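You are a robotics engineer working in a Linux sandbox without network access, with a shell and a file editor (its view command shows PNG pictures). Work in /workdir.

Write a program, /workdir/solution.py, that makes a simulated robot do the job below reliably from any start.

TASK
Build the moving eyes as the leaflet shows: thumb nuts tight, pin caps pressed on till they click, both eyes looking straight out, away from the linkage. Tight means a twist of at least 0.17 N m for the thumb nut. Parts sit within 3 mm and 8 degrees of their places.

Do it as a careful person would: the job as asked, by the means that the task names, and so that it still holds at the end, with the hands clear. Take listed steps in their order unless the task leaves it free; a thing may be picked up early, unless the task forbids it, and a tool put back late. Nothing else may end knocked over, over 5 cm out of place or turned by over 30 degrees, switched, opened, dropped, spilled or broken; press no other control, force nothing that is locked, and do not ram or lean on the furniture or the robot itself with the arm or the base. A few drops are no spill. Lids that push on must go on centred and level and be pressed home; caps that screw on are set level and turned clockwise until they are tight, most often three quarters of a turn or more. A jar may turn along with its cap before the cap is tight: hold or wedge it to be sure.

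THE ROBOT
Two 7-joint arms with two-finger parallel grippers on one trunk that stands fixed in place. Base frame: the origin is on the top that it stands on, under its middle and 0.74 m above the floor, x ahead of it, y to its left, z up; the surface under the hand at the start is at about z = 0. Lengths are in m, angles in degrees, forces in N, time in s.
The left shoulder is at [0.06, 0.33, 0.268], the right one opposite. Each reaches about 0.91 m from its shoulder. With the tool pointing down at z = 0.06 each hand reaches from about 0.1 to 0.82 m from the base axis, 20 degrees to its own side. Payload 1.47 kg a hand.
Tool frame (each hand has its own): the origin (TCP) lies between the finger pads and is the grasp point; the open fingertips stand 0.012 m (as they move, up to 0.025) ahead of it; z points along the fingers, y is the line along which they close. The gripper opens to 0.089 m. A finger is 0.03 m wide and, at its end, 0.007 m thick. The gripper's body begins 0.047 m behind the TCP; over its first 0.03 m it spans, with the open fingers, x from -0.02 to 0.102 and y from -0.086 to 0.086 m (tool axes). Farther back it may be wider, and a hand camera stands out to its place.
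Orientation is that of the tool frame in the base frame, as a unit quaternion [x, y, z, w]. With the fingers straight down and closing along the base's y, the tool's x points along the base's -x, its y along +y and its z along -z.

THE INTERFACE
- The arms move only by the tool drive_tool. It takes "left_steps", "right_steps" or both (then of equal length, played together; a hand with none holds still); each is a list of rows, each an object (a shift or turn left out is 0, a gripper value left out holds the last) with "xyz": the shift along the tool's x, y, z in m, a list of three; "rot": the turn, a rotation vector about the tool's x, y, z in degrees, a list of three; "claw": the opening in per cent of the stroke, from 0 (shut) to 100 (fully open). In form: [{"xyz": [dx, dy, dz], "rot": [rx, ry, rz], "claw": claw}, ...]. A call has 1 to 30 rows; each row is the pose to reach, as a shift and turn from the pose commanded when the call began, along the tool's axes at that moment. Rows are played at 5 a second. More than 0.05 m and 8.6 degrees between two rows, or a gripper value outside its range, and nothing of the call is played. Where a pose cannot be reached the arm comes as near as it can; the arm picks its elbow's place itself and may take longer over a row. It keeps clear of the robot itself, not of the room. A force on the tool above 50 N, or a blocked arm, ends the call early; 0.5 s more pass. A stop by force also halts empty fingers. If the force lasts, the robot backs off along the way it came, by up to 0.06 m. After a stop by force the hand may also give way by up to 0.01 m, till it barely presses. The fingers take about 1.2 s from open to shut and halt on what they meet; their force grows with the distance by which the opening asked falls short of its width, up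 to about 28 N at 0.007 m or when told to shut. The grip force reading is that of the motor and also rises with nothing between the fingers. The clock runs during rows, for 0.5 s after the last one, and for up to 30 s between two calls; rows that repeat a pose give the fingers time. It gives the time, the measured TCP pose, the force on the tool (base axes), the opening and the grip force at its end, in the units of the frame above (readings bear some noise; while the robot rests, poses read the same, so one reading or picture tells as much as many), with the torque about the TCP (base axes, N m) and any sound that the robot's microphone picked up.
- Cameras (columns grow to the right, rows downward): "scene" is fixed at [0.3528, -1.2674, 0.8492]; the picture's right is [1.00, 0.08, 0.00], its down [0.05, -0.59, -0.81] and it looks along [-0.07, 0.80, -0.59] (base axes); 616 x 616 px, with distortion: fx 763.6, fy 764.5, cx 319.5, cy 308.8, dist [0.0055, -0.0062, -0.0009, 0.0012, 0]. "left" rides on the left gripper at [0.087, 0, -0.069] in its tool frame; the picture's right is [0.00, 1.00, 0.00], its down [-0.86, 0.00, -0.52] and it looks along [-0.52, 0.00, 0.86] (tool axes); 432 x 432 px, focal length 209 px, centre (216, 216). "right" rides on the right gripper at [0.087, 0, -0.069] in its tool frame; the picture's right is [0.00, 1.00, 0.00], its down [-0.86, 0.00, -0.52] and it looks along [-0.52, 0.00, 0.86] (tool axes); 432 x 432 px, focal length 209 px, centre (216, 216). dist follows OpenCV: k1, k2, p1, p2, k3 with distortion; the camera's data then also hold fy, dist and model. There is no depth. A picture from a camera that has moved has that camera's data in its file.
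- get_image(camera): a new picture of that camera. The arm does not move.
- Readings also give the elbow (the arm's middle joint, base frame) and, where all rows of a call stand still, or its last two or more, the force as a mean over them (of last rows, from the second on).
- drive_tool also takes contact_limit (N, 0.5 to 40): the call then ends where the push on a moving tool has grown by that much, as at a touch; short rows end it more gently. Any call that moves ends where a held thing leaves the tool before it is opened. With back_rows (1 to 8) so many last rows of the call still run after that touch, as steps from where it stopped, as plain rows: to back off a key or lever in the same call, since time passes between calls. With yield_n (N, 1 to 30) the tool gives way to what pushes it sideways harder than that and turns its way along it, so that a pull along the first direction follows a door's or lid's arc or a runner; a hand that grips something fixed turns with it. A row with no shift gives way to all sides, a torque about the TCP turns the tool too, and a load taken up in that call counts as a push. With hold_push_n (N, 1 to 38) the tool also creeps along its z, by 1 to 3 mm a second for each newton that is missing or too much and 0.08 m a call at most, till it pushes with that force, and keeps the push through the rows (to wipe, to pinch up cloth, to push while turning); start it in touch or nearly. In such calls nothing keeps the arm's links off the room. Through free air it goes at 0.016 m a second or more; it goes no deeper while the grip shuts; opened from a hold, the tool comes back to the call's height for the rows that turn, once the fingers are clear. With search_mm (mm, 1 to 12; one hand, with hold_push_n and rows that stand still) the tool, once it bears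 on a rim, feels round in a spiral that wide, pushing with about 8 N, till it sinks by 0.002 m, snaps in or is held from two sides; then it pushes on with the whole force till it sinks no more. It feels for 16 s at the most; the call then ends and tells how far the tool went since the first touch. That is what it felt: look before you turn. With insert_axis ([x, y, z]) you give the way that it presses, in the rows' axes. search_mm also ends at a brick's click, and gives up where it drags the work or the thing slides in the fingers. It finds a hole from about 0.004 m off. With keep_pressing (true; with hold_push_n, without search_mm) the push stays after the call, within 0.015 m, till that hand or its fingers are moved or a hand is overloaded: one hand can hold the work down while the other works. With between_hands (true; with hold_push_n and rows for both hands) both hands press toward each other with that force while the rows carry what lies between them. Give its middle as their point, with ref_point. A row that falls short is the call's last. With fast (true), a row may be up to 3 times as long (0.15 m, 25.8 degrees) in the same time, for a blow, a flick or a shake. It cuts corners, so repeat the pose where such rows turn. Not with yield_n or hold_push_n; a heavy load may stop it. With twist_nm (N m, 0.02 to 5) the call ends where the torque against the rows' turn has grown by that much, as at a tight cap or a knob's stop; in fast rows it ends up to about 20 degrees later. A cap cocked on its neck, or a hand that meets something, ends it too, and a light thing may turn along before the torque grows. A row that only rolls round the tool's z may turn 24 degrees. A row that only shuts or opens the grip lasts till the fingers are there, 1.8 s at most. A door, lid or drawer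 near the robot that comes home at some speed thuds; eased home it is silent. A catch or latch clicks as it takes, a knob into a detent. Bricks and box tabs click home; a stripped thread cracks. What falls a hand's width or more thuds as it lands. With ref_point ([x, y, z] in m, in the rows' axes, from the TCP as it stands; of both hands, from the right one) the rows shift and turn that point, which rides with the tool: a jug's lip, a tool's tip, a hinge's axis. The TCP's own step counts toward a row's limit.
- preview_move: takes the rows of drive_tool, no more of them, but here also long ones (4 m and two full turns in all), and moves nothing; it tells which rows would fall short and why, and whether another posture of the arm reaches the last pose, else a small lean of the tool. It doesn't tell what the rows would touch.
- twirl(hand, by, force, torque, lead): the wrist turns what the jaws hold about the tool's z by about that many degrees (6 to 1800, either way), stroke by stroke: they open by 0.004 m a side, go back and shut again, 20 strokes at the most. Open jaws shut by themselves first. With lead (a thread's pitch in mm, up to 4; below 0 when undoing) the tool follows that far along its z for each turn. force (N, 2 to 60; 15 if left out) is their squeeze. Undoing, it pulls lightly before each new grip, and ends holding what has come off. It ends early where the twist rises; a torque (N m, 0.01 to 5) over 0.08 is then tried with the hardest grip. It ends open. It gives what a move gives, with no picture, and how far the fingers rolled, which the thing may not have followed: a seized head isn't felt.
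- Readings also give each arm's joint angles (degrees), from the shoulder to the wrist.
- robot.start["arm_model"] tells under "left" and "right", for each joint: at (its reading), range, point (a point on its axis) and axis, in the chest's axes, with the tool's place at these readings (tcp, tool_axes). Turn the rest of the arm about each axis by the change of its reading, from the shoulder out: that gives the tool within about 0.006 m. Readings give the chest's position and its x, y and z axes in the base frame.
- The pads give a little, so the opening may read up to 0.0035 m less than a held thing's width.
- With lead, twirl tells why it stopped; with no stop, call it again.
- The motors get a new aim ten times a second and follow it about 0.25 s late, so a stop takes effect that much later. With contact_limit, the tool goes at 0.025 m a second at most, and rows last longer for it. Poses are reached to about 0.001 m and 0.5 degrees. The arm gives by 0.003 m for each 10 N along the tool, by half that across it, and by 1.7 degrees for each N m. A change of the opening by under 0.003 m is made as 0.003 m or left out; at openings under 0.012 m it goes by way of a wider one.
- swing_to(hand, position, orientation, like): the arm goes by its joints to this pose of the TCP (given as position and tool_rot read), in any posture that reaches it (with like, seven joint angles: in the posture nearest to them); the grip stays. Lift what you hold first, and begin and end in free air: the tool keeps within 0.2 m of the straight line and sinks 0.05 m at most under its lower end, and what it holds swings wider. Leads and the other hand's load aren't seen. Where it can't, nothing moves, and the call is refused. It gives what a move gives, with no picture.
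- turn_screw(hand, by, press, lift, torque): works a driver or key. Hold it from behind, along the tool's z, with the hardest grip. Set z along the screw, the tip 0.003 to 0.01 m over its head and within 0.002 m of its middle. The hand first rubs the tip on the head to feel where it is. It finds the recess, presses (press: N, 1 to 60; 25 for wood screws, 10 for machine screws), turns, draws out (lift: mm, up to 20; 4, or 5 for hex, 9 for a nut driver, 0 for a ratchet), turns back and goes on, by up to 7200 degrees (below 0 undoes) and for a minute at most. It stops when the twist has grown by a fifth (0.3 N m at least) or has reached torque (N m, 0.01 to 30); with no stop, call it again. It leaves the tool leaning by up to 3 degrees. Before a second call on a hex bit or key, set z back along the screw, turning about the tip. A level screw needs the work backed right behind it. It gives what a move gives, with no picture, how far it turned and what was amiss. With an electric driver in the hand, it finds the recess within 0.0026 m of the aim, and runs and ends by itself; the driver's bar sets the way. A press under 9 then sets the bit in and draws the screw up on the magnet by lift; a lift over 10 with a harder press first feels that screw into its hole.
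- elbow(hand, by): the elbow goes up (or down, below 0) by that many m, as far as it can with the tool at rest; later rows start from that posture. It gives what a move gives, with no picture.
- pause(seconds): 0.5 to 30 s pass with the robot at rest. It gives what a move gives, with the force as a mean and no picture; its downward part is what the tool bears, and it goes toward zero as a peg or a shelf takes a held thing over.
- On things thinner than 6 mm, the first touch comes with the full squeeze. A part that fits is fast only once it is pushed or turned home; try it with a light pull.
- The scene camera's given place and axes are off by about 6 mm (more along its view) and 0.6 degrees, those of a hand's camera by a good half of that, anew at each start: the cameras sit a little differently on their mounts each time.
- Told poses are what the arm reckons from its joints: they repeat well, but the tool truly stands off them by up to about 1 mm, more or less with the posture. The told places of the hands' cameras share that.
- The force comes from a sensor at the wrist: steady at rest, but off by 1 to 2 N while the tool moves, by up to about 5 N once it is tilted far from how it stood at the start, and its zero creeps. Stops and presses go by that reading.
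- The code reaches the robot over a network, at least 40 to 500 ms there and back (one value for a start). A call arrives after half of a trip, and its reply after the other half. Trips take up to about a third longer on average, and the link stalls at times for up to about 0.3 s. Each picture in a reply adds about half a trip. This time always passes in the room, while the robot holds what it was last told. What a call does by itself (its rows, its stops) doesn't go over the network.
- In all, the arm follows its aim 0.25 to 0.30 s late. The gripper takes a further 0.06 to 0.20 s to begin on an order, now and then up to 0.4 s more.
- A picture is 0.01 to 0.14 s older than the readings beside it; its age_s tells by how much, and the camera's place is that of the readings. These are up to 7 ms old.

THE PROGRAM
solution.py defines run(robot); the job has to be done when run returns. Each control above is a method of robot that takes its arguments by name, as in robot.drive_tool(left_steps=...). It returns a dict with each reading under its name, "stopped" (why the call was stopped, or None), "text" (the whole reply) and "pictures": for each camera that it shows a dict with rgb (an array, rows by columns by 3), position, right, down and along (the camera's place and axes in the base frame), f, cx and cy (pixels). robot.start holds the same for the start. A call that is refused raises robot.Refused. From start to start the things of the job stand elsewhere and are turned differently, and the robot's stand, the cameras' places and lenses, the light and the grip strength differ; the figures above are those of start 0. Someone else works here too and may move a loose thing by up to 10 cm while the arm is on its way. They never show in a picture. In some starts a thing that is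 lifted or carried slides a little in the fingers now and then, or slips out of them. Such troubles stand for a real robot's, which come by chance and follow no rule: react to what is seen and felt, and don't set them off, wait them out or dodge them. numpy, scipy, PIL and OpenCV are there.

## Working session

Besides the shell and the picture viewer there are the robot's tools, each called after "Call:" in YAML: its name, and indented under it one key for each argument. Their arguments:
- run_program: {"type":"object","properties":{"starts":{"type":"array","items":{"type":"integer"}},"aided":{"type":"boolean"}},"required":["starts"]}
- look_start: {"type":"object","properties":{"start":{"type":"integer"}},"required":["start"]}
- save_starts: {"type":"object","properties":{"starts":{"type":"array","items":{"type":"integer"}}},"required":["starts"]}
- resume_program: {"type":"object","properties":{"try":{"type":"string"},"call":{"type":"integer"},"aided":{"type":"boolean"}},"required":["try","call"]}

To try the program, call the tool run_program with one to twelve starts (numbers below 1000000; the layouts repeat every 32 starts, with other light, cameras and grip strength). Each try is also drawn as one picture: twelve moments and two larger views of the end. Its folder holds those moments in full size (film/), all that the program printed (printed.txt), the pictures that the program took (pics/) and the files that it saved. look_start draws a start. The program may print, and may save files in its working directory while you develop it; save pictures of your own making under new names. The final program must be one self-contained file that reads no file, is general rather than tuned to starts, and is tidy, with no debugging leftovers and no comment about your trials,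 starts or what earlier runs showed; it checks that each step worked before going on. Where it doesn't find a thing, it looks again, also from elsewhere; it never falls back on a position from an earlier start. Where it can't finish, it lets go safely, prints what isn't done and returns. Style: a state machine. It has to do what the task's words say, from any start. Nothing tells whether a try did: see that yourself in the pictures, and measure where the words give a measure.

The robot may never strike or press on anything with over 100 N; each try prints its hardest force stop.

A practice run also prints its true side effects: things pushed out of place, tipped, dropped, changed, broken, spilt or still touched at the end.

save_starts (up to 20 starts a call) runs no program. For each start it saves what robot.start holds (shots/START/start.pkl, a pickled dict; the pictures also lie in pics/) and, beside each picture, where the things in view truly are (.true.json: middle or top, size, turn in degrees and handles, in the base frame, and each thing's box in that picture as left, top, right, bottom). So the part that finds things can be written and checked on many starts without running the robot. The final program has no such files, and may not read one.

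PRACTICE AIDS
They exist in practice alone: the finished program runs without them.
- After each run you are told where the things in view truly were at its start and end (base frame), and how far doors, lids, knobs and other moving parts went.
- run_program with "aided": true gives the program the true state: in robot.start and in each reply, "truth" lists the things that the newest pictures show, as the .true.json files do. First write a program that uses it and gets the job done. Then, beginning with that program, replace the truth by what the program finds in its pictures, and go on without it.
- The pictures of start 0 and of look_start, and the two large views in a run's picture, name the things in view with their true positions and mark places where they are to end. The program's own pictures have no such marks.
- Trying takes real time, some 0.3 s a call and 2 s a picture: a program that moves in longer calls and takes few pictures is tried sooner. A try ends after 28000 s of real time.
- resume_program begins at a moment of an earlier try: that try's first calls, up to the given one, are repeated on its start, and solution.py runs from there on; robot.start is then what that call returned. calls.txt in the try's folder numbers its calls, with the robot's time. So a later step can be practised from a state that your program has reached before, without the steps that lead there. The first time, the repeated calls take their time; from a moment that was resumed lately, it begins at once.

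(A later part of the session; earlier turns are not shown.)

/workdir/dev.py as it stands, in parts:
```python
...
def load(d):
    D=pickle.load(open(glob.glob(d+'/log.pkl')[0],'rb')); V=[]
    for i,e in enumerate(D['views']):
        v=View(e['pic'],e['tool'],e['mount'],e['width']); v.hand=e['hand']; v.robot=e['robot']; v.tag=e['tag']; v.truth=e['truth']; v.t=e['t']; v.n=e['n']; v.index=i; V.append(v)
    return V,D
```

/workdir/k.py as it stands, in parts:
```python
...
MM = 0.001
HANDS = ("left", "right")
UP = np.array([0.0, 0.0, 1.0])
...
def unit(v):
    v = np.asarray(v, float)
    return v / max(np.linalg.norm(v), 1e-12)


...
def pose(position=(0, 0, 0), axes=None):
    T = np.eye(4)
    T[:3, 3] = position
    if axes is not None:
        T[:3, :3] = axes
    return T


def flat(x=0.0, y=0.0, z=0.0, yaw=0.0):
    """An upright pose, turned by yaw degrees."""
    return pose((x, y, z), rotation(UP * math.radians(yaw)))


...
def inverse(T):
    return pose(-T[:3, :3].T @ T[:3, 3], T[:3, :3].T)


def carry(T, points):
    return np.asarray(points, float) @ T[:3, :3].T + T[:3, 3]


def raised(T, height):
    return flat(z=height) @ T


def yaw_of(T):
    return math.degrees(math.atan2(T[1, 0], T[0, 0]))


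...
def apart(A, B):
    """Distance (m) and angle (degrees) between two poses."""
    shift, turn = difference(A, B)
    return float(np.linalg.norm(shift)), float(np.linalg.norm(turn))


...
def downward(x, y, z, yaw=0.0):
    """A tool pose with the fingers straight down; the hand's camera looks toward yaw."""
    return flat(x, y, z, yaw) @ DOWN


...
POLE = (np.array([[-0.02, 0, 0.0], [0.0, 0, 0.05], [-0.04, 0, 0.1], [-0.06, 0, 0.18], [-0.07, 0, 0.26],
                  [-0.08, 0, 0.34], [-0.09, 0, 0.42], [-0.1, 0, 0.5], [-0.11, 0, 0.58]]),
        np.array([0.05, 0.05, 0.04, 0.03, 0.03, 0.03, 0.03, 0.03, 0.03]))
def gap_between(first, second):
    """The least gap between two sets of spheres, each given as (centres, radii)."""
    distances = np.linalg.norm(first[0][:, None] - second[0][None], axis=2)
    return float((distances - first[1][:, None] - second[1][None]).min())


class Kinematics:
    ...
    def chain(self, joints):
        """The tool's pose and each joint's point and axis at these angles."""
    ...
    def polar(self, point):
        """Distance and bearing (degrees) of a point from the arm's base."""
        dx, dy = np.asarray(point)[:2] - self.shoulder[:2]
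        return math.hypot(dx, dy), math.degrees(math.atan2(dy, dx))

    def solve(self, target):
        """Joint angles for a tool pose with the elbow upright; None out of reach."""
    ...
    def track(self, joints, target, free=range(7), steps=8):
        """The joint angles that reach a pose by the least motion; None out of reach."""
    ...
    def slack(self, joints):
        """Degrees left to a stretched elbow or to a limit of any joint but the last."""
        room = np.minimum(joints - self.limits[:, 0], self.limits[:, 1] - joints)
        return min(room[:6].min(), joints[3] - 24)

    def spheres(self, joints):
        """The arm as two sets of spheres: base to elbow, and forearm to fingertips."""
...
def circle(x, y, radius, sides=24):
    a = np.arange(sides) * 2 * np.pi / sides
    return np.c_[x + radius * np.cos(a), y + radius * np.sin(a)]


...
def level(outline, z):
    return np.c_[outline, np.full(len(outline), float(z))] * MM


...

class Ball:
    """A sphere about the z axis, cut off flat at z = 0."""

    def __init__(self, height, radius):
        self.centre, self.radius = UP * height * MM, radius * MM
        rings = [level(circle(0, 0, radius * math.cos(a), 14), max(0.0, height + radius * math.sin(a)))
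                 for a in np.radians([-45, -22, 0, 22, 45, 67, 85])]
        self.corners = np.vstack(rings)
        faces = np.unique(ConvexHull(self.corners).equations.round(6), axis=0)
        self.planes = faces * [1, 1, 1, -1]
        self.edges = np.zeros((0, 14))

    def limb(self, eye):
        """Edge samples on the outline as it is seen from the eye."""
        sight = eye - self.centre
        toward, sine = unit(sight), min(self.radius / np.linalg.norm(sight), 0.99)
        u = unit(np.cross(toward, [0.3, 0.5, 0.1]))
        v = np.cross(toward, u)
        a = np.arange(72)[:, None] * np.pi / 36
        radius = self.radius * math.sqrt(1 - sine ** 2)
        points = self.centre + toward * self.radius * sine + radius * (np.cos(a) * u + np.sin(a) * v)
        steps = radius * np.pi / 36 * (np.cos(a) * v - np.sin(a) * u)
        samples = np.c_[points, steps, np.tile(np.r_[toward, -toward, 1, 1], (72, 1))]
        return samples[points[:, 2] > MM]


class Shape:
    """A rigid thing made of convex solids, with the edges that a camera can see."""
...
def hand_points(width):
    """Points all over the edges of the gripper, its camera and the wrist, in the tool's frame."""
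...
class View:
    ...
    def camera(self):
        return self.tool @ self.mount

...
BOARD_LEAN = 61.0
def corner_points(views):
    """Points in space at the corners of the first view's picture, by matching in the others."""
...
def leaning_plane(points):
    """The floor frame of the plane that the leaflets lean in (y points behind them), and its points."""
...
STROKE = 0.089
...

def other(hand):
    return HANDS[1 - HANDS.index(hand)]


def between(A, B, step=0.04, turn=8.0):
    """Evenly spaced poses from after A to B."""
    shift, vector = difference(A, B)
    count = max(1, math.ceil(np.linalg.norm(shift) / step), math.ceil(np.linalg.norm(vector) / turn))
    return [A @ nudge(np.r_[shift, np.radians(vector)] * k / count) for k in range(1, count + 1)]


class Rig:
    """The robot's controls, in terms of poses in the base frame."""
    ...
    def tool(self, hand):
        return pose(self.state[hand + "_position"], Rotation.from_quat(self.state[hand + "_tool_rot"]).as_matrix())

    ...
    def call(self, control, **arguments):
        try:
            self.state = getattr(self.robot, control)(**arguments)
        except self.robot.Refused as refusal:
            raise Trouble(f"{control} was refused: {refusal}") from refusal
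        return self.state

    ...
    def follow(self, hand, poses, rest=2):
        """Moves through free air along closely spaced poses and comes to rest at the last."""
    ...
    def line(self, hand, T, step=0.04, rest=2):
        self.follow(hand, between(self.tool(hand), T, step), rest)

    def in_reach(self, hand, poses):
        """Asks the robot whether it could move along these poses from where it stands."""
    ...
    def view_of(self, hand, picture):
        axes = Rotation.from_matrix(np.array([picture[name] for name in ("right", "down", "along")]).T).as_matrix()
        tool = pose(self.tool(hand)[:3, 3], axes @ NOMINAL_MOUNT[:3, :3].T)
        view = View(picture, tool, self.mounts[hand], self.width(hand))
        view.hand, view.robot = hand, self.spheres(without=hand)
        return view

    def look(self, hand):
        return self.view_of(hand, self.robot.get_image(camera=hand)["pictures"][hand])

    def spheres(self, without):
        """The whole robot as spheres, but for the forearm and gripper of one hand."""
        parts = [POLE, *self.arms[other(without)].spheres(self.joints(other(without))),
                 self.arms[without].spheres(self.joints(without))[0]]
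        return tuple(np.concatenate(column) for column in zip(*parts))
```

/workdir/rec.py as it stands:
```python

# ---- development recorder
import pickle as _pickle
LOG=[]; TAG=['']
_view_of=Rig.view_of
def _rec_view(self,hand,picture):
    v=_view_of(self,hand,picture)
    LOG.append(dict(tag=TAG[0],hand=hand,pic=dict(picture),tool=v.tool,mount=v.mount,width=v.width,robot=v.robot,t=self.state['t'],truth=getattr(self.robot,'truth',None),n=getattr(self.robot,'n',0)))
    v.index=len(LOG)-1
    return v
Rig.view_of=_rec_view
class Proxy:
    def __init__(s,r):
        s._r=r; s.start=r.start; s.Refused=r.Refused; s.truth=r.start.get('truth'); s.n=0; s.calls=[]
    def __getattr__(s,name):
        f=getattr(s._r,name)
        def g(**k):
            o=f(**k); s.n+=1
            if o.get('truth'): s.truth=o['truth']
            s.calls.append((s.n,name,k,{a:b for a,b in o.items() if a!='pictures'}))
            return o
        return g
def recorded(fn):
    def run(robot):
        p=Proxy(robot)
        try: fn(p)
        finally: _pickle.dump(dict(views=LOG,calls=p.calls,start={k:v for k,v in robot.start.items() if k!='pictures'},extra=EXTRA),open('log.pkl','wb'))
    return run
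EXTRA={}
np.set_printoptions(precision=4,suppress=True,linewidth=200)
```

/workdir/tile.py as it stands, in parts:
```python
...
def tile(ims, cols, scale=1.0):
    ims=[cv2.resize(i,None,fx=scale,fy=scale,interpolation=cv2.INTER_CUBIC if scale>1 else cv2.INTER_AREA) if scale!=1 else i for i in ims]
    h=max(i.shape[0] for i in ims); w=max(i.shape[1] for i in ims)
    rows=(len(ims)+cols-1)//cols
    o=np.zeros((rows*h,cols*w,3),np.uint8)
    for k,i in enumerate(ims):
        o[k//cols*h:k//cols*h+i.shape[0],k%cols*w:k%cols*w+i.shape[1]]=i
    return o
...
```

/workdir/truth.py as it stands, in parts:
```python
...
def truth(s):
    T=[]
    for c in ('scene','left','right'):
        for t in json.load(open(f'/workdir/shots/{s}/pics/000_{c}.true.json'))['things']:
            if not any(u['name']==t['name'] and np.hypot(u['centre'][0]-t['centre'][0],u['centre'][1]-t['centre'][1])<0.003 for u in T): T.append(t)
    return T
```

View /workdir/start0/pics/000_scene.png

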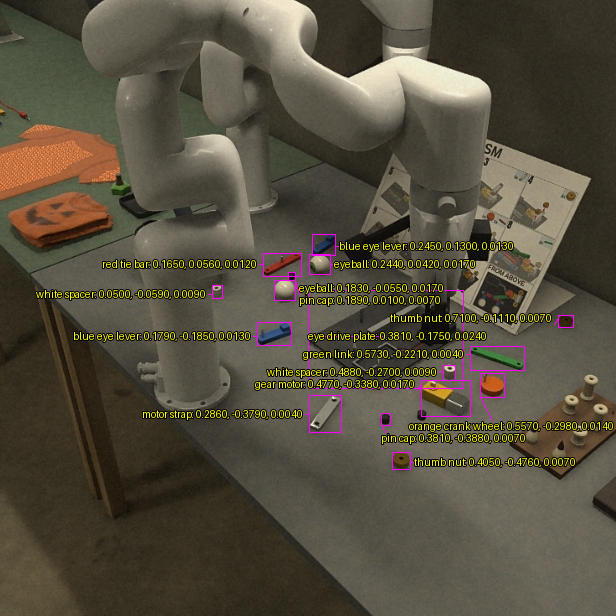

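```bash
cd /workdir && ls runs tmp runs/008_start13 | head -120; cat e3.py; cat m2.py; cat truth.py; cat tile.py
```

```text
runs:
002_start1
004_start0
005_start13
006_start13
007_start13
008_start13
009_start26
010_start26
011_start0
011_start1
011_start15
011_start20

runs/008_start13:
calls.txt
film
film.png
log.pkl
pics
printed.txt
solution.py

tmp:
a.png
b.png
mount13r.pkl
mount13r2.pkl
def run(robot):
    x=X(robot)
    try: go(x)
    finally: x.save()
W={'orange crank wheel':38,'green link':14,'thumb nut':25,'motor strap':18,'eyeball':40,'blue eye lever':18,'red tie bar':16,'white spacer':18,'pin cap':14,'gear motor':28}
def go(x):
    park={'left':downward(0.2,0.68,0.3,40),'right':downward(0.2,-0.68,0.3,-40)}
    for h in HANDS: x.swing(h,park[h])
    for n,k,h in (('gear motor',0,'right'),('orange crank wheel',0,'right'),('thumb nut',0,'right'),('eyeball',0,'right'),('blue eye lever',0,'left'),('pin cap',0,'left'),('white spacer',0,'left'),('red tie bar',0,'left'),('green link',0,'right'),('motor strap',0,'right')):
        o='left' if h=='right' else 'right'; sg=1 if h=='right' else -1
        t=x.get(n)[k]; w=W[n]*MM; c=t['centre']; z=finger_reach(w)+(0.0015 if n!='eyeball' else 0.008)
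        for yaw in (t['yaw'],t['yaw']+180):
            G=downward(c[0],c[1],z,yaw)
            q=x.K[h].solve(G)
            if q is not None and x.K[h].slack(q)>15 and x.swing(h,raised(G,0.09)): break
        else: print('skip',n); continue
        x.claw(h,w+0.014); x.snap(h,n+':above'); r=x.move(h,G,contact_limit=8,step=0.01); x.snap(h,n+':at')
        r=x.claw(h,w-0.008); print(n,r[h+'_grip_width'],r[h+'_gripper_force'],r[h+'_ft_force'])
        x.move(h,raised(G,0.02)); x.snap(h,n+':held'); x.move(h,raised(G,0.12))
        for ang in (0,65):
            S=flat(0.38,-sg*0.04,0.24)@turned(x=sg*ang)@downward(0,0,0,-sg*90)
            if not x.swing(h,S): continue
            c0=carry(S,(0,0,0.02))
            d=unit([0,sg,0.0]) if ang==0 else unit([0,sg,-0.2])
            if ang==0:
                S=flat(0.38,-sg*0.04,0.24)@downward(0,0,0,180); x.swing(h,S@turned(z=sg*90))
            V=aim(c0+d*0.155,c0+UP*0.01,-UP)
            x.swing(o,V@pose((0,0,-0.04))); x.move(o,V); x.snap(o,n+':side')
            x.move(o,V@pose((0,0,-0.06)))
        x.swing(o,park[o])
        x.swing(h,raised(G,0.09)); x.move(h,raised(G,0.0005),contact_limit=8,step=0.01); x.claw(h,w+0.014); x.move(h,raised(G,0.1))
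        x.swing(h,park[h])
from pm import *
L=pickle.load(open('runs/008_start13/log.pkl','rb'))
MR=raised(pickle.load(open('tmp/mount13r2.pkl','rb')),-0.002)
ims=[]
def tr(e):
    return min([t for t in e['truth'] if t['name']==e['tag']],key=lambda t:np.linalg.norm(np.array(t['centre'])-e['tools'][e['hand']][:3,3]))
for n in MODELS:
    E=[e for e in L if e['tag']==n]
    if not E: continue
    b,P=MODELS[n]; t=tr(E[0]); h=E[0]['hand']
    V=[mkview(e,MR if h=='right' else MOUNT0) for e in E]
    sh=b(**P); best=None
    if h=='left':
        for dy in (0,180):
          for mz in (-3,0,3):
           for mx in (-3,0,3):
            for my in (-3,0,3):
              for v in V: v.mount=pose(np.array([mx,my,mz])*MM)@MOUNT0
              T,s=fit(V,sh,flat(*t['centre'][:2],0,t['yaw']+dy),spread(1,1,.01,.01,.01,1),reaches=(2,))
              if best is None or s>best[0]: best=(s,T,dy,V[0].mount)
        for v in V: v.mount=best[3]
    else:
        for dy in (0,90,180,270):
            T,s=fit(V,sh,flat(*t['centre'][:2],0,t['yaw']+dy),spread(3,3,.01,.01,.01,5))
            if best is None or s>best[0]: best=(s,T,dy)
    g=[V,best[1]]; print(n,best[0],best[2])
    P=bundle([g],b,P,list(P),fitmount=h=='left',tsig=spread(3,3,.01,.01,.01,5),its=(4,4,3,3,3,2,2,2,1.5,1.5,1.5))
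    print('   ',g[1][:3,3]*1000,yaw_of(g[1]),t['centre'],t['yaw'],V[0].mount[:3,3]*1000)
    ims+=[overlay(v,[(b(**P),g[1])],crop='auto',size=280) for v in V[:3:2]]
cv2.imwrite('tmp/a.png',tile(ims,6))
import json,glob,numpy as np
def truth(s):
    T=[]
    for c in ('scene','left','right'):
        for t in json.load(open(f'/workdir/shots/{s}/pics/000_{c}.true.json'))['things']:
            if not any(u['name']==t['name'] and np.hypot(u['centre'][0]-t['centre'][0],u['centre'][1]-t['centre'][1])<0.003 for u in T): T.append(t)
    return T
import sys, cv2, numpy as np
def tile(ims, cols, scale=1.0):
    ims=[cv2.resize(i,None,fx=scale,fy=scale,interpolation=cv2.INTER_CUBIC if scale>1 else cv2.INTER_AREA) if scale!=1 else i for i in ims]
    h=max(i.shape[0] for i in ims); w=max(i.shape[1] for i in ims)
    rows=(len(ims)+cols-1)//cols
    o=np.zeros((rows*h,cols*w,3),np.uint8)
    for k,i in enumerate(ims):
        o[k//cols*h:k//cols*h+i.shape[0],k%cols*w:k%cols*w+i.shape[1]]=i
    return o
if __name__=='__main__':
    out=sys.argv[1]; cols=int(sys.argv[2]); sc=float(sys.argv[3])
    cv2.imwrite(out,tile([cv2.imread(f) for f in sys.argv[4:]],cols,sc))
```

View /workdir/start0/pics/000_left.png

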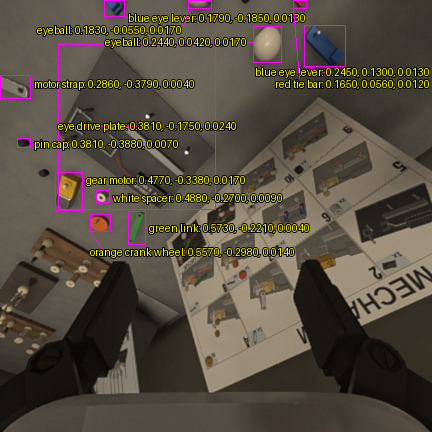

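```bash
cd /workdir && ls runs/002_start1/pics runs/004_start0/pics pics | head -80; cat runs/011_start0/printed.txt | head; cat runs/011_start0/calls.txt | head; cat e5.py; cat e1.py
```

```text
pics:

runs/002_start1/pics:
000_left.json
000_left.png
000_right.json
000_right.png
000_scene.json
000_scene.png

runs/004_start0/pics:
000_left.json
000_left.png
000_right.json
000_right.png
000_scene.json
000_scene.png
002_left.json
002_left.png
004_left.json
004_left.png
006_left.json
006_left.png
009_left.json
009_left.png
011_left.json
011_left.png
013_left.json
013_left.png
015_left.json
015_left.png
018_left.json
018_left.png
020_left.json
020_left.png
022_left.json
022_left.png
024_left.json
024_left.png
027_left.json
027_left.png
1 1.2 s drive_tool
2 1.3 s get_image
3 2.5 s drive_tool
4 2.5 s get_image
5 3.8 s drive_tool
6 3.8 s get_image
7 5.1 s drive_tool
8 5.1 s get_image
@recorded
def run(robot):
    rig=Rig(robot)
    for h in HANDS:
        rig.view_of(h,robot.start['pictures'][h])
        T=rig.tool(h); back=unit((rig.arms[h].shoulder-T[:3,3])*[1,1,0])
        for k in (1,2):
            rig.line(h,pose(back*0.022*k+UP*0.015*k)@T); a=rig.tool(h)
            rig.look(h)
def run(robot):
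    x=X(robot)
    try: go(x)
    finally: x.save()
def go(x):
    x.swing('left',downward(0.25,0.55,0.3,60)); print(x.last['text'])
    x.swing('right',downward(0.3,-0.45,0.3,-20))
    x.swing('left',downward(0.3,0.4,0.1,0))
    for w in (0.089,0.06,0.04,0.028,0.018,0.012,0.0):
        x.claw('left',w); x.snap('left','fingers')
        x.move('left',downward(0.3,0.4,0.035))
        r=x.move('left',downward(0.3,0.4,0.005),contact_limit=3,step=0.003)
        print(w,r['left_grip_width'],r['left_position'],r['left_ft_force'],r['stopped'],r['t'])
        x.move('left',downward(0.3,0.4,0.06))
    x.swing('left',downward(0.3,0.15,0.15,0))
    for yaw in (0,90):
        x.swing('left',downward(0.3,0.15,0.15,yaw-0))
        x.swing('right',aim(np.array([0.3,-0.15,0.26]),np.array([0.3,0.15,0.2]),UP))
        for w in (0.089,0.04,0.018):
            x.claw('left',w); x.snap('right','gripper')
    print(x.last['text'])
```

```bash
cd /workdir && python3 tile.py tmp/a.png 4 0.9 $(ls runs/004_start0/pics/0*_left.png | tail -12)
```

```text
(no output)
```

View /workdir/tmp/a.png

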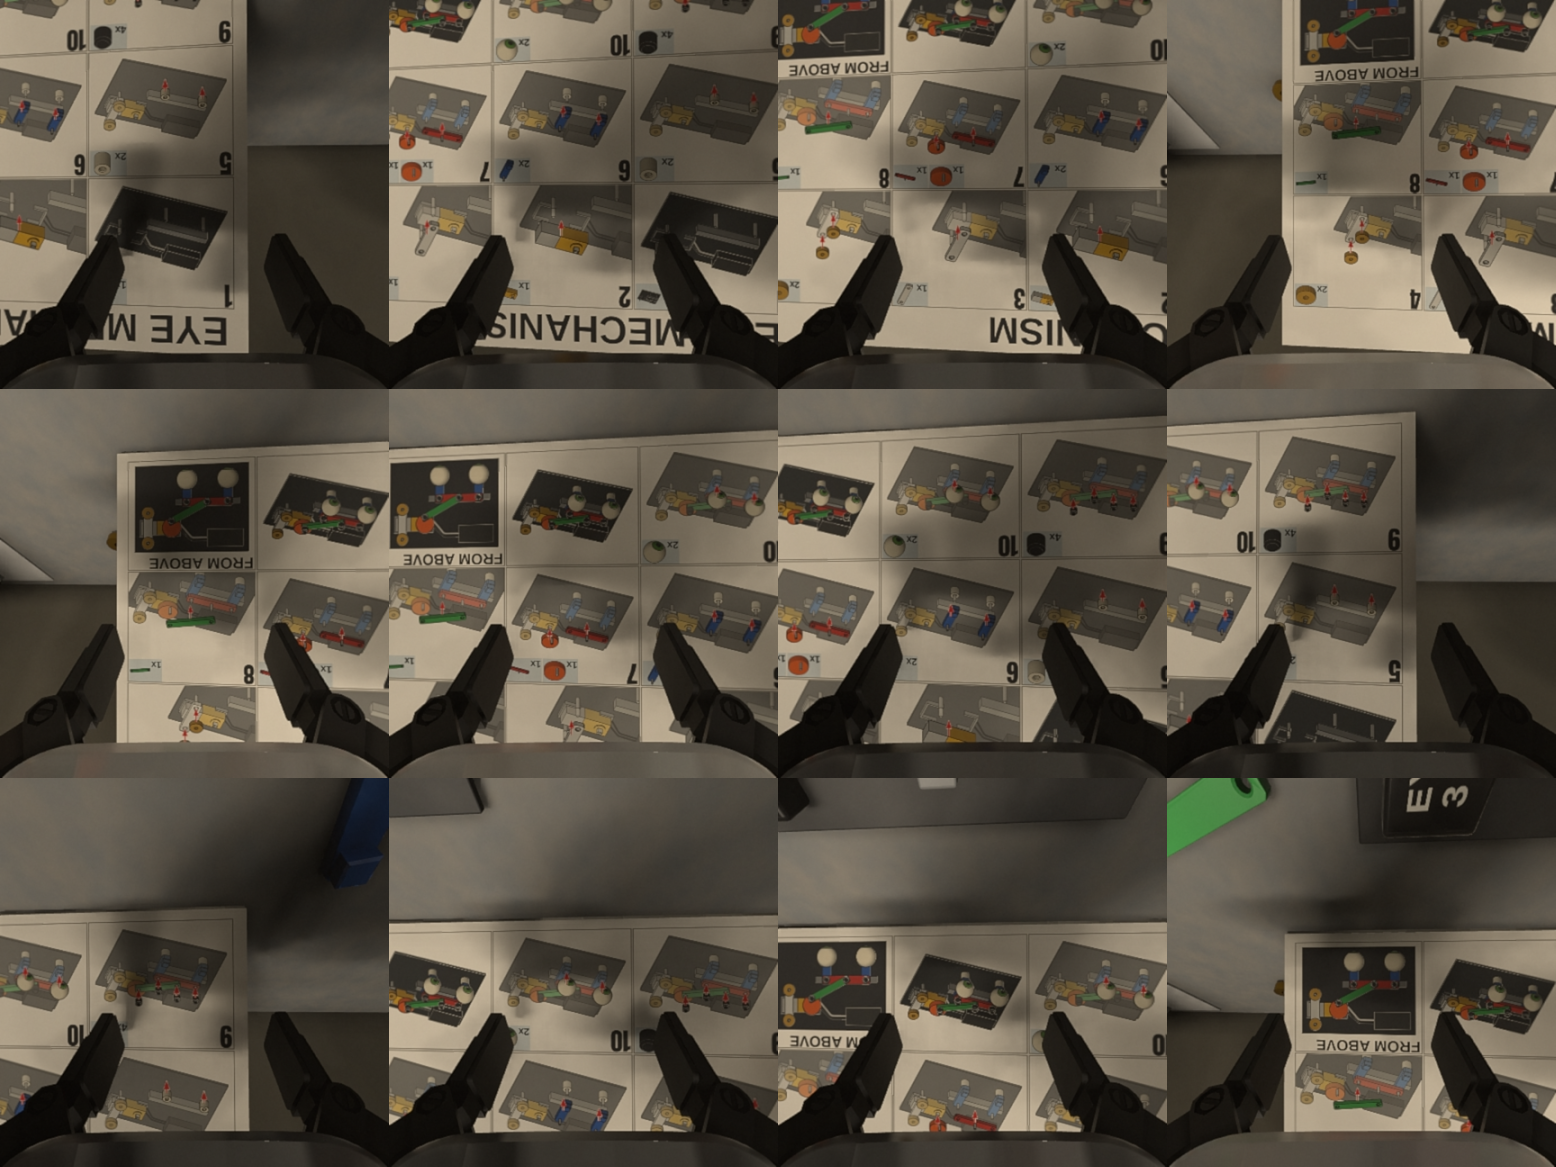

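```bash
cd /workdir && cat > tmp/t1.py <<'E'
import sys; sys.path.insert(0,'/workdir')
from k import *
from truth import truth
B={'L':np.array([0.06,0.33]),'R':np.array([0.06,-0.33])}
for s in range(32):
    T=truth(s); p=[t for t in T if 'plate' in t['name']]
    if not p: print(s,'no plate'); continue
    p=p[0]; P=flat(*p['centre'][:2],0,p['yaw'])
    tg=carry(P,np.array([[-72.5,-56.5,0],[7.5,-56.5,0],[85.5,8.5,0],[85.5,68.5,0],[39.5,38.5,0],[-72.5,-11.5,0]])*MM)[:,:2]
    r={h:np.linalg.norm(tg-b,axis=1) for h,b in B.items()}
    parts=[t for t in T if t['name'] in ('green link','motor strap','red tie bar','blue eye lever','orange crank wheel','thumb nut','white spacer','pin cap','eyeball','gear motor')]
    rr=[(t['name'].split()[-1],*[np.linalg.norm(np.array(t['centre'][:2])-b) for b in B.values()]) for t in parts]
    hard=[f'{n}({a:.2f},{b:.2f})' for n,a,b in rr if not (0.24<a<0.70 or 0.24<b<0.70)]
    print(s,p['centre'][:2],p['yaw'],'L %.2f-%.2f R %.2f-%.2f'%(r['L'].min(),r['L'].max(),r['R'].min(),r['R'].max()),len(parts),' '.join(hard))
E
python3 tmp/t1.py; python3 -c "
import pickle
s=pickle.load(open('shots/0/start.pkl','rb')); print(s['arm_model']['left']['range'])"
```

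```text
0 [0.381, -0.175] -135.0 L 0.53-0.69 R 0.28-0.42 15 strap(0.74,0.23)
1 [0.35, -0.144] -45.0 L 0.49-0.64 R 0.28-0.44 15 wheel(0.71,0.18)
2 [0.327, -0.149] -42.0 L 0.48-0.63 R 0.26-0.41 15 
3 [0.35, -0.144] -45.0 L 0.49-0.64 R 0.28-0.44 15 
4 [0.346, 0.251] -90.0 L 0.23-0.39 R 0.58-0.71 15 lever(0.23,0.77)
5 [0.35, -0.144] -45.0 L 0.49-0.64 R 0.28-0.44 15 link(0.85,0.73)
6 [0.321, -0.221] 48.0 L 0.52-0.69 R 0.23-0.36 15 
7 [0.315, -0.109] -45.0 L 0.44-0.59 R 0.28-0.42 15 
8 [0.354, 0.248] -86.0 L 0.23-0.40 R 0.58-0.71 15 
9 [0.35, -0.144] -45.0 L 0.49-0.64 R 0.28-0.44 15 nut(0.72,0.19)
10 [0.351, -0.144] -47.0 L 0.49-0.64 R 0.28-0.43 15 
11 [0.35, -0.144] -45.0 L 0.49-0.64 R 0.28-0.44 15 
12 [0.35, -0.144] -45.0 L 0.49-0.64 R 0.28-0.44 15 
13 [0.346, -0.149] -90.0 L 0.47-0.67 R 0.29-0.37 15 
14 [0.375, -0.164] 138.0 L 0.51-0.65 R 0.27-0.44 15 
15 [0.296, 0.301] -90.0 L 0.18-0.33 R 0.60-0.74 15 spacer(0.12,0.74) lever(0.22,0.81)
16 [0.272, -0.274] -134.0 L 0.56-0.74 R 0.16-0.28 15 
17 [0.35, -0.144] -45.0 L 0.49-0.64 R 0.28-0.44 15 
18 [0.35, -0.144] -45.0 L 0.49-0.64 R 0.28-0.44 15 
19 [0.35, -0.144] -45.0 L 0.49-0.64 R 0.28-0.44 15 
20 [0.182, -0.131] -104.0 L 0.39-0.59 R 0.16-0.30 15 motor(0.70,0.20)
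21 [0.338, -0.14] -43.0 L 0.48-0.63 R 0.27-0.43 15 
22 [0.327, -0.132] -48.0 L 0.47-0.62 R 0.28-0.42 15 
23 [0.296, -0.233] 48.0 L 0.51-0.69 R 0.20-0.33 15 
24 [0.324, -0.235] -130.0 L 0.54-0.72 R 0.22-0.34 15 
25 [0.337, -0.129] -44.0 L 0.47-0.62 R 0.28-0.43 15 
26 [0.296, -0.199] -90.0 L 0.49-0.69 R 0.22-0.31 15 wheel(0.81,0.24) link(0.72,0.20)
27 [0.349, -0.124] -48.0 L 0.47-0.62 R 0.30-0.44 15 
28 [0.328, -0.209] -46.0 L 0.54-0.68 R 0.22-0.39 15 
29 [0.277, 0.099] -179.0 L 0.27-0.36 R 0.38-0.57 15 
30 [0.346, -0.142] -46.0 L 0.48-0.63 R 0.28-0.43 15 
31 [0.35, -0.144] -45.0 L 0.49-0.64 R 0.28-0.44 15 
[[-175.0, 175.0], [-116.0, 118.0], [-175.0, 175.0], [-3.0, 181.0], [-175.0, 175.0], [-95.0, 178.0], [-175.0, 175.0]]
```

```bash
cd /workdir && cat > tmp/t2.py <<'E'
import sys; sys.path.insert(0,'/workdir')
from dev import *
from truth import truth
ims=[]
for s in (0,4,6,13,15,20,26,29):
    im=cv2.imread(f'shots/{s}/pics/000_scene.png'); im=(255*(im/220.).clip(0,1)**0.7).astype(np.uint8)
    cv2.putText(im,str(s),(10,30),0,1,(0,255,255),2); ims.append(im)
cv2.imwrite('tmp/a.png',tile(ims,4,0.72))
names={}
for s in range(32):
    for t in truth(s): names.setdefault(t['name'],[]).append((s,t['centre'],t['size']))
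for n,v in names.items(): print(n,len(v),v[0])
E
python3 tmp/t2.py
```

```text
eye drive plate 32 (0, [0.381, -0.175, 0.024], [0.225, 0.173, 0.047])
white spacer 62 (0, [0.488, -0.27, 0.009], [0.018, 0.018, 0.018])
blue eye lever 61 (0, [0.179, -0.185, 0.013], [0.063, 0.018, 0.026])
eyeball 64 (0, [0.183, -0.055, 0.017], [0.04, 0.04, 0.034])
gear motor 31 (0, [0.477, -0.338, 0.017], [0.076, 0.028, 0.033])
motor strap 32 (0, [0.286, -0.379, 0.004], [0.078, 0.018, 0.008])
orange crank wheel 32 (0, [0.557, -0.298, 0.014], [0.038, 0.038, 0.028])
red tie bar 31 (0, [0.165, 0.056, 0.012], [0.096, 0.016, 0.024])
green link 32 (0, [0.573, -0.221, 0.004], [0.093, 0.014, 0.008])
thumb nut 64 (0, [0.405, -0.476, 0.007], [0.025, 0.025, 0.013])
pin cap 71 (0, [0.189, 0.01, 0.007], [0.014, 0.014, 0.013])
```

View /workdir/tmp/a.png

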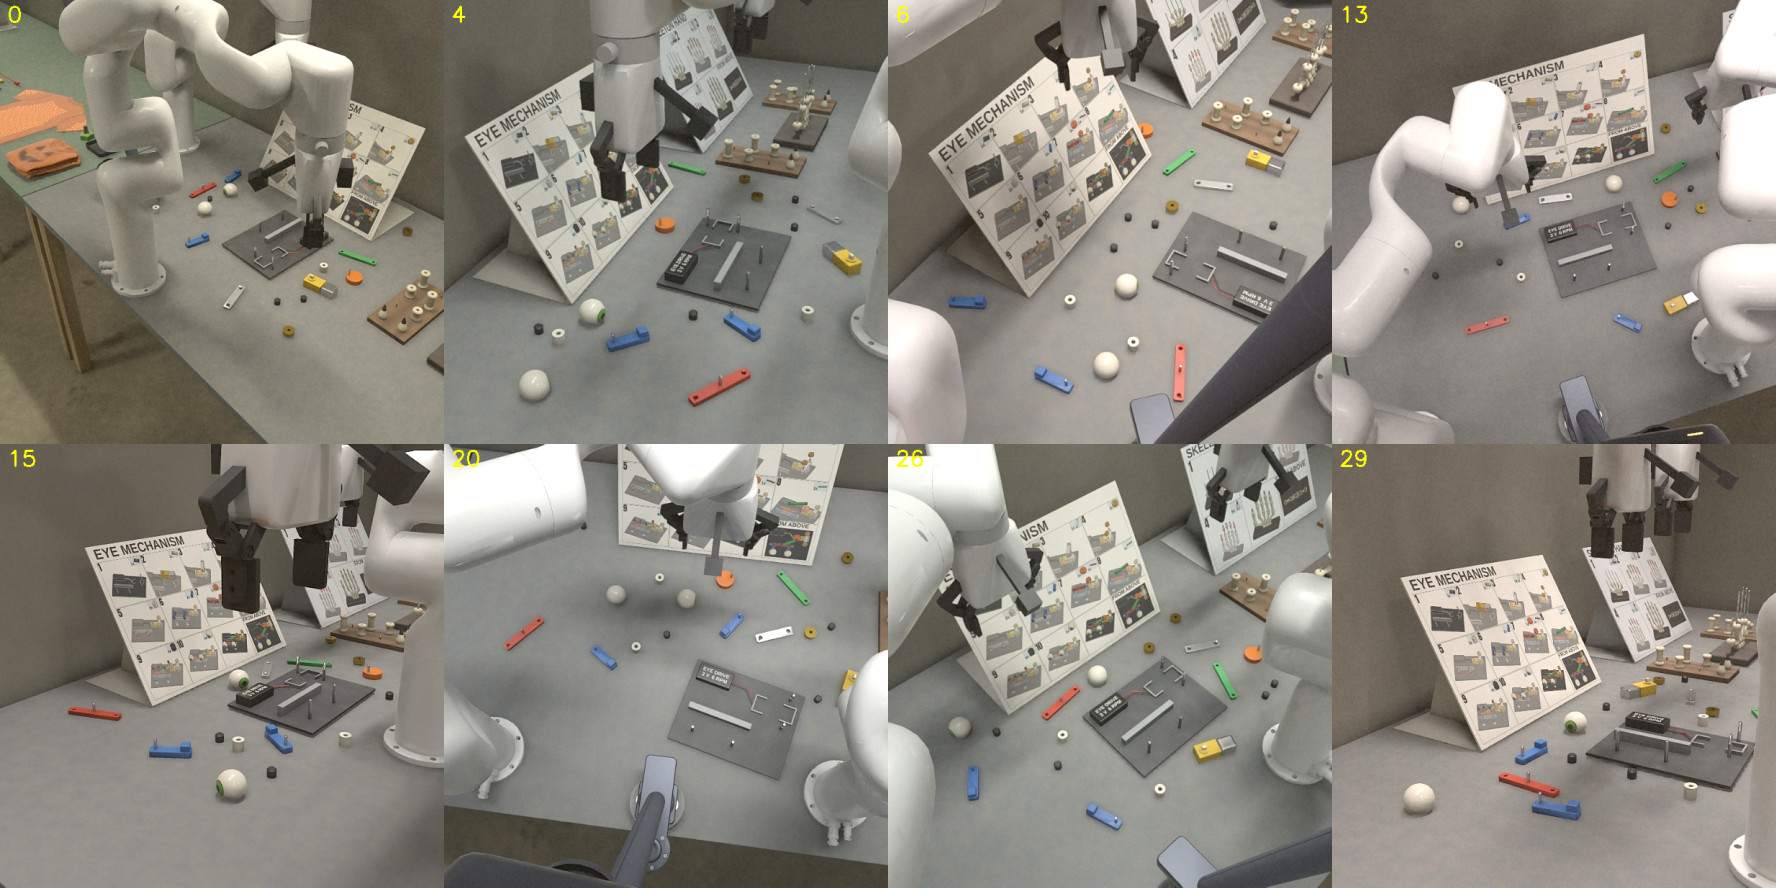

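```bash
cd /workdir && cat > src/h_motion.py <<'E'


# ---------------------------------------------------------------- free-air motion

LAST_JOINT_ROOM = 12
VIA_HEIGHTS = (0.0, 0.125, 0.17, 0.24, 0.33)


class Mover:
    """Plans and drives ways that keep a hand, its load and its arm off what stands around."""

    def __init__(self, rig):
        self.rig = rig
        self.room = []
        self.clutter = []
        self.loads = {hand: np.zeros((0, 3)) for hand in HANDS}
        self.parks = {}

    def hand_gap(self, T, width, things, load=()):
        """The least gap between the hand at a pose and these (shape, pose)s."""
        points = carry(T, np.vstack([hand_points(round(width / MM)), np.reshape(load, (-1, 3))]))
        low = points[:, 2].min()
        gaps = [shape.distance(carry(inverse(place), points)).min() for shape, place in things
                if place[2, 3] + shape.corners[:, 2].max() > low - 0.05]
        return min(gaps, default=1.0)

    def arm_gap(self, hand, joints, rival):
        """The least gap between an arm and the room, itself and the rival's spheres."""
        inner, outer = self.rig.arms[hand].spheres(joints)
        gaps = [gap_between((inner[0][:6], inner[1][:6]), (outer[0][3:], outer[1][3:])), gap_between(outer, rival),
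                gap_between(inner, rival)]
        centres, radii = np.vstack([inner[0][6:], outer[0][:6]]), np.r_[inner[1][6:], outer[1][:6]]
        gaps += [(shape.distance(carry(inverse(place), centres)) - radii).min() - 0.01 for shape, place in self.room]
        return min(gaps)

    def rival(self, hand, parked=False):
        """The other arm, as it stands or as it parks, and the camera pole."""
        arm = self.rig.arms[other(hand)]
        joints = arm.solve(self.parks[other(hand)]) if parked else self.rig.joints(other(hand))
        return tuple(np.concatenate(column) for column in zip(POLE, *arm.spheres(joints)))

    def ease(self, hand, T, rival):
        """How easily the arm takes a pose: from 1 down to 0, and 0 where it cannot."""
        arm = self.rig.arms[hand]
        joints = arm.solve(T)
        if joints is None:
            return 0.0
        room = arm.limits[6, 1] - abs(joints[6]) - LAST_JOINT_ROOM
        return float(np.clip(min(arm.slack(joints) / 20, room / 25, self.arm_gap(hand, joints, rival) / 0.04), 0, 1))

    def via(self, hand, T, height, drawn):
        """The pose lifted to a height and, if drawn, brought to an easy distance from the arm's base."""
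        arm = self.rig.arms[hand]
        radius, bearing = arm.polar(carry(T, (0, 0, -0.25)))
        shift = np.clip(radius, 0.36, 0.52) - radius if drawn else 0.0
        bearing = math.radians(bearing)
        return flat(shift * math.cos(bearing), shift * math.sin(bearing), max(0.0, height - T[2, 3])) @ T

    def ways(self, hand, goal):
        """Yields ways to the goal as lists of poses, the direct ones first."""
        arm, start = self.rig.arms[hand], self.rig.tool(hand)
        distance, angle = apart(start, goal)
        if distance < 0.15 and angle < 100:
            yield between(start, goal)
        for height, detour, lift in itertools.product(VIA_HEIGHTS, range(4), (0.0, 0.07)):
            if lift and not (detour and height):
                continue
            first, last = self.via(hand, start, height, detour), self.via(hand, goal, height, detour)
            up, down = raised(start, min(lift, first[2, 3] - start[2, 3])), raised(goal, min(lift, last[2, 3] - goal[2, 3]))
            stations = [arm.track(self.rig.joints(hand), first, steps=20), arm.solve(last)]
            if stations[0] is None or stations[1] is None:
                continue
            if detour > 1:
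                middle = arm.chain((stations[0] + stations[1]) / 2)[0]
                radius, bearing = (0.3, 0.42)[detour - 2], math.radians(arm.polar(middle[:3, 3])[1])
                middle[:3, 3] = arm.shoulder * [1, 1, 0] + (radius * math.cos(bearing), radius * math.sin(bearing),
                                                            max(first[2, 3], last[2, 3]))
                stations.insert(1, arm.track((stations[0] + stations[1]) / 2, middle, steps=20))
                if stations[1] is None:
                    continue
            corners = [start, up, first]
            for a, b in zip(stations, stations[1:]):
                count = math.ceil(max(apart(arm.chain(a)[0], arm.chain(b)[0])[0] / 0.036,
                                      (abs(b - a)[[0, 2, 6]].sum()) / 9, abs(b - a).max() / 7, 1))
                corners += [arm.chain(a + (b - a) * k / count)[0] for k in range(1, count + 1)]
            yield thinned([*corners, down, goal])

    def fault(self, hand, poses):
        """Why a way won't do, or None."""
        arm, joints, rival = self.rig.arms[hand], self.rig.joints(hand), self.rival(hand)
        width, load, ends = self.rig.width(hand), self.loads[hand], (self.rig.tool(hand), poses[-1])
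        near = [[self.hand_gap(T, width, things, load) for T in ends] for things in (self.room, self.clutter)]
        least = min(0.0, arm.slack(joints) - 1), min(0.0, self.arm_gap(hand, joints, rival) - 0.002)
        for T in poses:
            joints = arm.track(joints, T)
            if joints is None or arm.slack(joints) < least[0] or abs(joints[6]) > arm.limits[6, 1] - 1:
                return "reach"
            if self.arm_gap(hand, joints, rival) < least[1]:
                return "arm"
            away = np.array([apart(T, end)[0] for end in ends])
            for things, gaps, margin in zip((self.room, self.clutter), near, (0.022, 0.015)):
                if self.hand_gap(T, width, things, load) < min(margin, *(0.7 * np.array(gaps) + 0.03 * away - MM)):
                    return "hand"
        return None

    def travel(self, hand, goal):
        """Takes the hand to a pose through free air."""
        for attempt in range(2):
            refusals = 0
            for poses in self.ways(hand, goal):
                if self.fault(hand, poses) is None:
                    if len(poses) < 3 or self.rig.in_reach(hand, poses):
                        self.rig.follow(hand, poses)
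                        self.raise_elbow(hand)
                        return
                    refusals += 1
                    if refusals > 4:
                        break
            if attempt or not self.raise_elbow(hand, 0.004):
                raise NoWay(f"the {hand} hand has no way to {np.round(goal[:3, 3], 3)}")

    def raise_elbow(self, hand, allowed=0.04):
        """Brings an elbow that has drifted aside back upright; tells whether it had."""
        arm = self.rig.arms[hand]
        upright = arm.solve(self.rig.tool(hand))
        if upright is None or np.linalg.norm(arm.chain(upright)[1][3] - arm.chain(self.rig.joints(hand))[1][3]) < allowed:
            return False
        try:
            self.rig.call("elbow", hand=hand, by=0.25)
        except Trouble:
            return False
        return True

    def choose_parks(self, work):
        """Picks for each hand a pose to wait in, clear of the room and far from the work."""
        for hand, side in zip(HANDS, (1, -1)):
            arm, options = self.rig.arms[hand], []
            for bearing in side * np.arange(60, 141, 10):
                T = flat(*arm.shoulder[:2], 0, bearing) @ downward(0.34, 0, 0.33, 180)
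                joints = arm.solve(T)
                gap = min(self.hand_gap(T, STROKE, self.room), self.arm_gap(hand, joints, POLE) + 0.02)
                options.append((min(gap, 0.06) * 10 + min(np.linalg.norm(T[:2, 3] - work[:2]), 0.6) - abs(bearing) / 2000, T))
            self.parks[hand] = max(options, key=lambda option: option[0])[1]

    def park(self, hand):
        if apart(self.rig.tool(hand), self.parks[hand])[0] > 0.02:
            self.travel(hand, self.parks[hand])


def thinned(corners, step=0.044, turn=8.0):
    """The way through these corners, as few poses as the limits of a row allow."""
    dense = [T for a, b in zip(corners, corners[1:]) for T in between(a, b, step / 4, turn / 4)]
    poses = [corners[0]]
    for T, after in zip(dense, dense[1:]):
        distance, angle = apart(poses[-1], after)
        if distance > step or angle > turn:
            poses.append(T)
    return poses[1:] + [corners[-1]]
E
python3 - <<'E'
import re
p='/workdir/src/g_rig.py'; s=open(p).read()
s=s.replace('''def other(hand):''','''class NoWay(Trouble):
    """A hand cannot be brought to a pose."""


def other(hand):''')
open(p,'w').write(s)
E
cat >> src/f_room.py <<'E'


BOARD_HEIGHT = 305
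WALL_BEHIND = 150


def board_shape(start, end):
    """A leaflet from start to end (mm) along its foot, with its stand, in the floor frame."""
    run, rise = BOARD_HEIGHT * math.cos(math.radians(BOARD_LEAN)), BOARD_HEIGHT * math.sin(math.radians(BOARD_LEAN))
    return Shape([Hull([(x, y, z) for x in (start, end) for y, z in ((-2, 0), (run, rise + 2), (run + 3, rise), (run + 3, 0))])])


def wall_shape():
    return Shape([Hull(list(itertools.product((-2000, 2000), (WALL_BEHIND, 1000), (0, 2000))))])
E
python3 - <<'E'
p='/workdir/src/c_shapes.py'; s=open(p).read()
old=s[s.index('class Ball:'):s.index('    def limb(self, eye):')]
new='''class Hull:
    """The convex hull of some points; none of its edges are looked for."""

    def __init__(self, points):
        self.corners = np.array(points, float) * MM
        self.planes = np.unique(ConvexHull(self.corners).equations.round(6), axis=0) * [1, 1, 1, -1]
        self.edges = np.zeros((0, 14))


class Ball(Hull):
    """A sphere about the z axis, cut off flat at z = 0."""

    def __init__(self, height, radius):
        super().__init__(np.vstack([level(circle(0, 0, radius * math.cos(a), 14), max(0.0, height + radius * math.sin(a)))
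                                    for a in np.radians([-45, -22, 0, 22, 45, 67, 85])]) / MM)
        self.centre, self.radius = UP * height * MM, radius * MM

'''
s=s.replace(old,new); open(p,'w').write(s)
E
cat > e6.py <<'E'
import time
def seen_cells(camera, cells, spheres, room):
    local=carry(inverse(camera),cells); uv=215.5+209*local[:,:2]/np.maximum(local[:,2:],1e-3)
    ok=(uv[:,0]>15)&(uv[:,0]<416)&(uv[:,1]>15)&((uv[:,1]<250)|((uv[:,1]<335)&(np.abs(uv[:,0]-215.5)<70)))
    eye=camera[:3,3]; rays=cells-eye; d=np.linalg.norm(rays,axis=1); ok&=d<0.52
    u=rays/d[:,None]; off=spheres[0]-eye; al=u@off.T
    ok&=~(((off**2).sum(1)-al**2<(spheres[1]+0.01)**2)&(al>0)&(al<d[:,None])).any(1)
    return ok
@recorded
def run(robot):
    rig=Rig(robot); mv=Mover(rig); pts=[]
    for h in HANDS:
        V=[rig.view_of(h,robot.start['pictures'][h])]
        T=rig.tool(h); back=unit((rig.arms[h].shoulder-T[:3,3])*[1,1,0])
        for k in (1,2):
            rig.line(h,pose(back*0.022*k+UP*0.015*k)@T); V.append(rig.look(h))
        pts.append(corner_points(V))
    F,inl=leaning_plane(np.vstack(pts)); print('plane',len(inl),yaw_of(F),F[:3,3]); EXTRA['floor']=F; EXTRA['inl']=inl
    if len(inl)<20: return
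    mv.room=[(board_shape(-2000,2000),F),(wall_shape(),F)]
    mv.choose_parks(np.array([0.35,0,0])); print({h:rig.arms[h].polar(T[:3,3]) for h,T in mv.parks.items()})
    g=np.mgrid[-0.02:0.86:0.03,-0.7:0.71:0.03].reshape(2,-1).T; cells=np.c_[g,np.zeros(len(g))]
    loc=carry(inverse(F),cells); rr=np.array([np.linalg.norm(g-rig.arms[h].shoulder[:2],axis=1) for h in HANDS]).min(0)
    cells=cells[(loc[:,1]<0.08)&(rr<0.78)&(rr>0.09)&(loc[:,1]>-0.55)]
    left=np.ones(len(cells),bool); TAG[0]='survey'
    for h in ('left','right'):
        try: mv.park(h)
        except Trouble as e: print('TROUBLE',e)
    for h in ('left','right'):
        arm=rig.arms[h]; rv=mv.rival(h); C=[]; t0=time.time()
        for r,b,y in itertools.product((0.3,0.43,0.56),range(-90,91,22),(45,110,180,250,315)):
            T=flat(*arm.shoulder[:2],0,b)@downward(r,0,0.30,y)
            if mv.hand_gap(T,STROKE,mv.room)>0.025 and mv.ease(h,T,rv)>0.4:
                inner=arm.spheres(arm.solve(T))[0]
                C.append((T,seen_cells(T@rig.mounts[h],cells,(np.vstack([rv[0],inner[0]]),np.r_[rv[1],inner[1]]),mv.room)))
        print(h,len(C),time.time()-t0)
        mine=(cells[:,1]>-0.0) if h=='left' else np.ones(len(cells),bool)
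        for k in range(5):
            j=int(np.argmax([(s&left&mine).sum() for T,s in C])); T,s=C.pop(j)
            if (s&left&mine).sum()<6: break
            t0=time.time()
            try: mv.travel(h,T)
            except Trouble as e: print('TROUBLE',e); continue
            rig.look(h); left&=~s; print(h,T[:3,3],yaw_of(T),left.sum(),len(cells),rig.joints(h),round(time.time()-t0,1),rig.state['t'])
        try: mv.park(h)
        except Trouble as e: print('TROUBLE',e)
E
cat > mk.sh <<'E'
cd /workdir; cat src/*.py > k.py; cat k.py rec.py "$@" > solution.py; python3 -m py_compile solution.py
E
sh mk.sh e6.py
```

```text
(no output)
```

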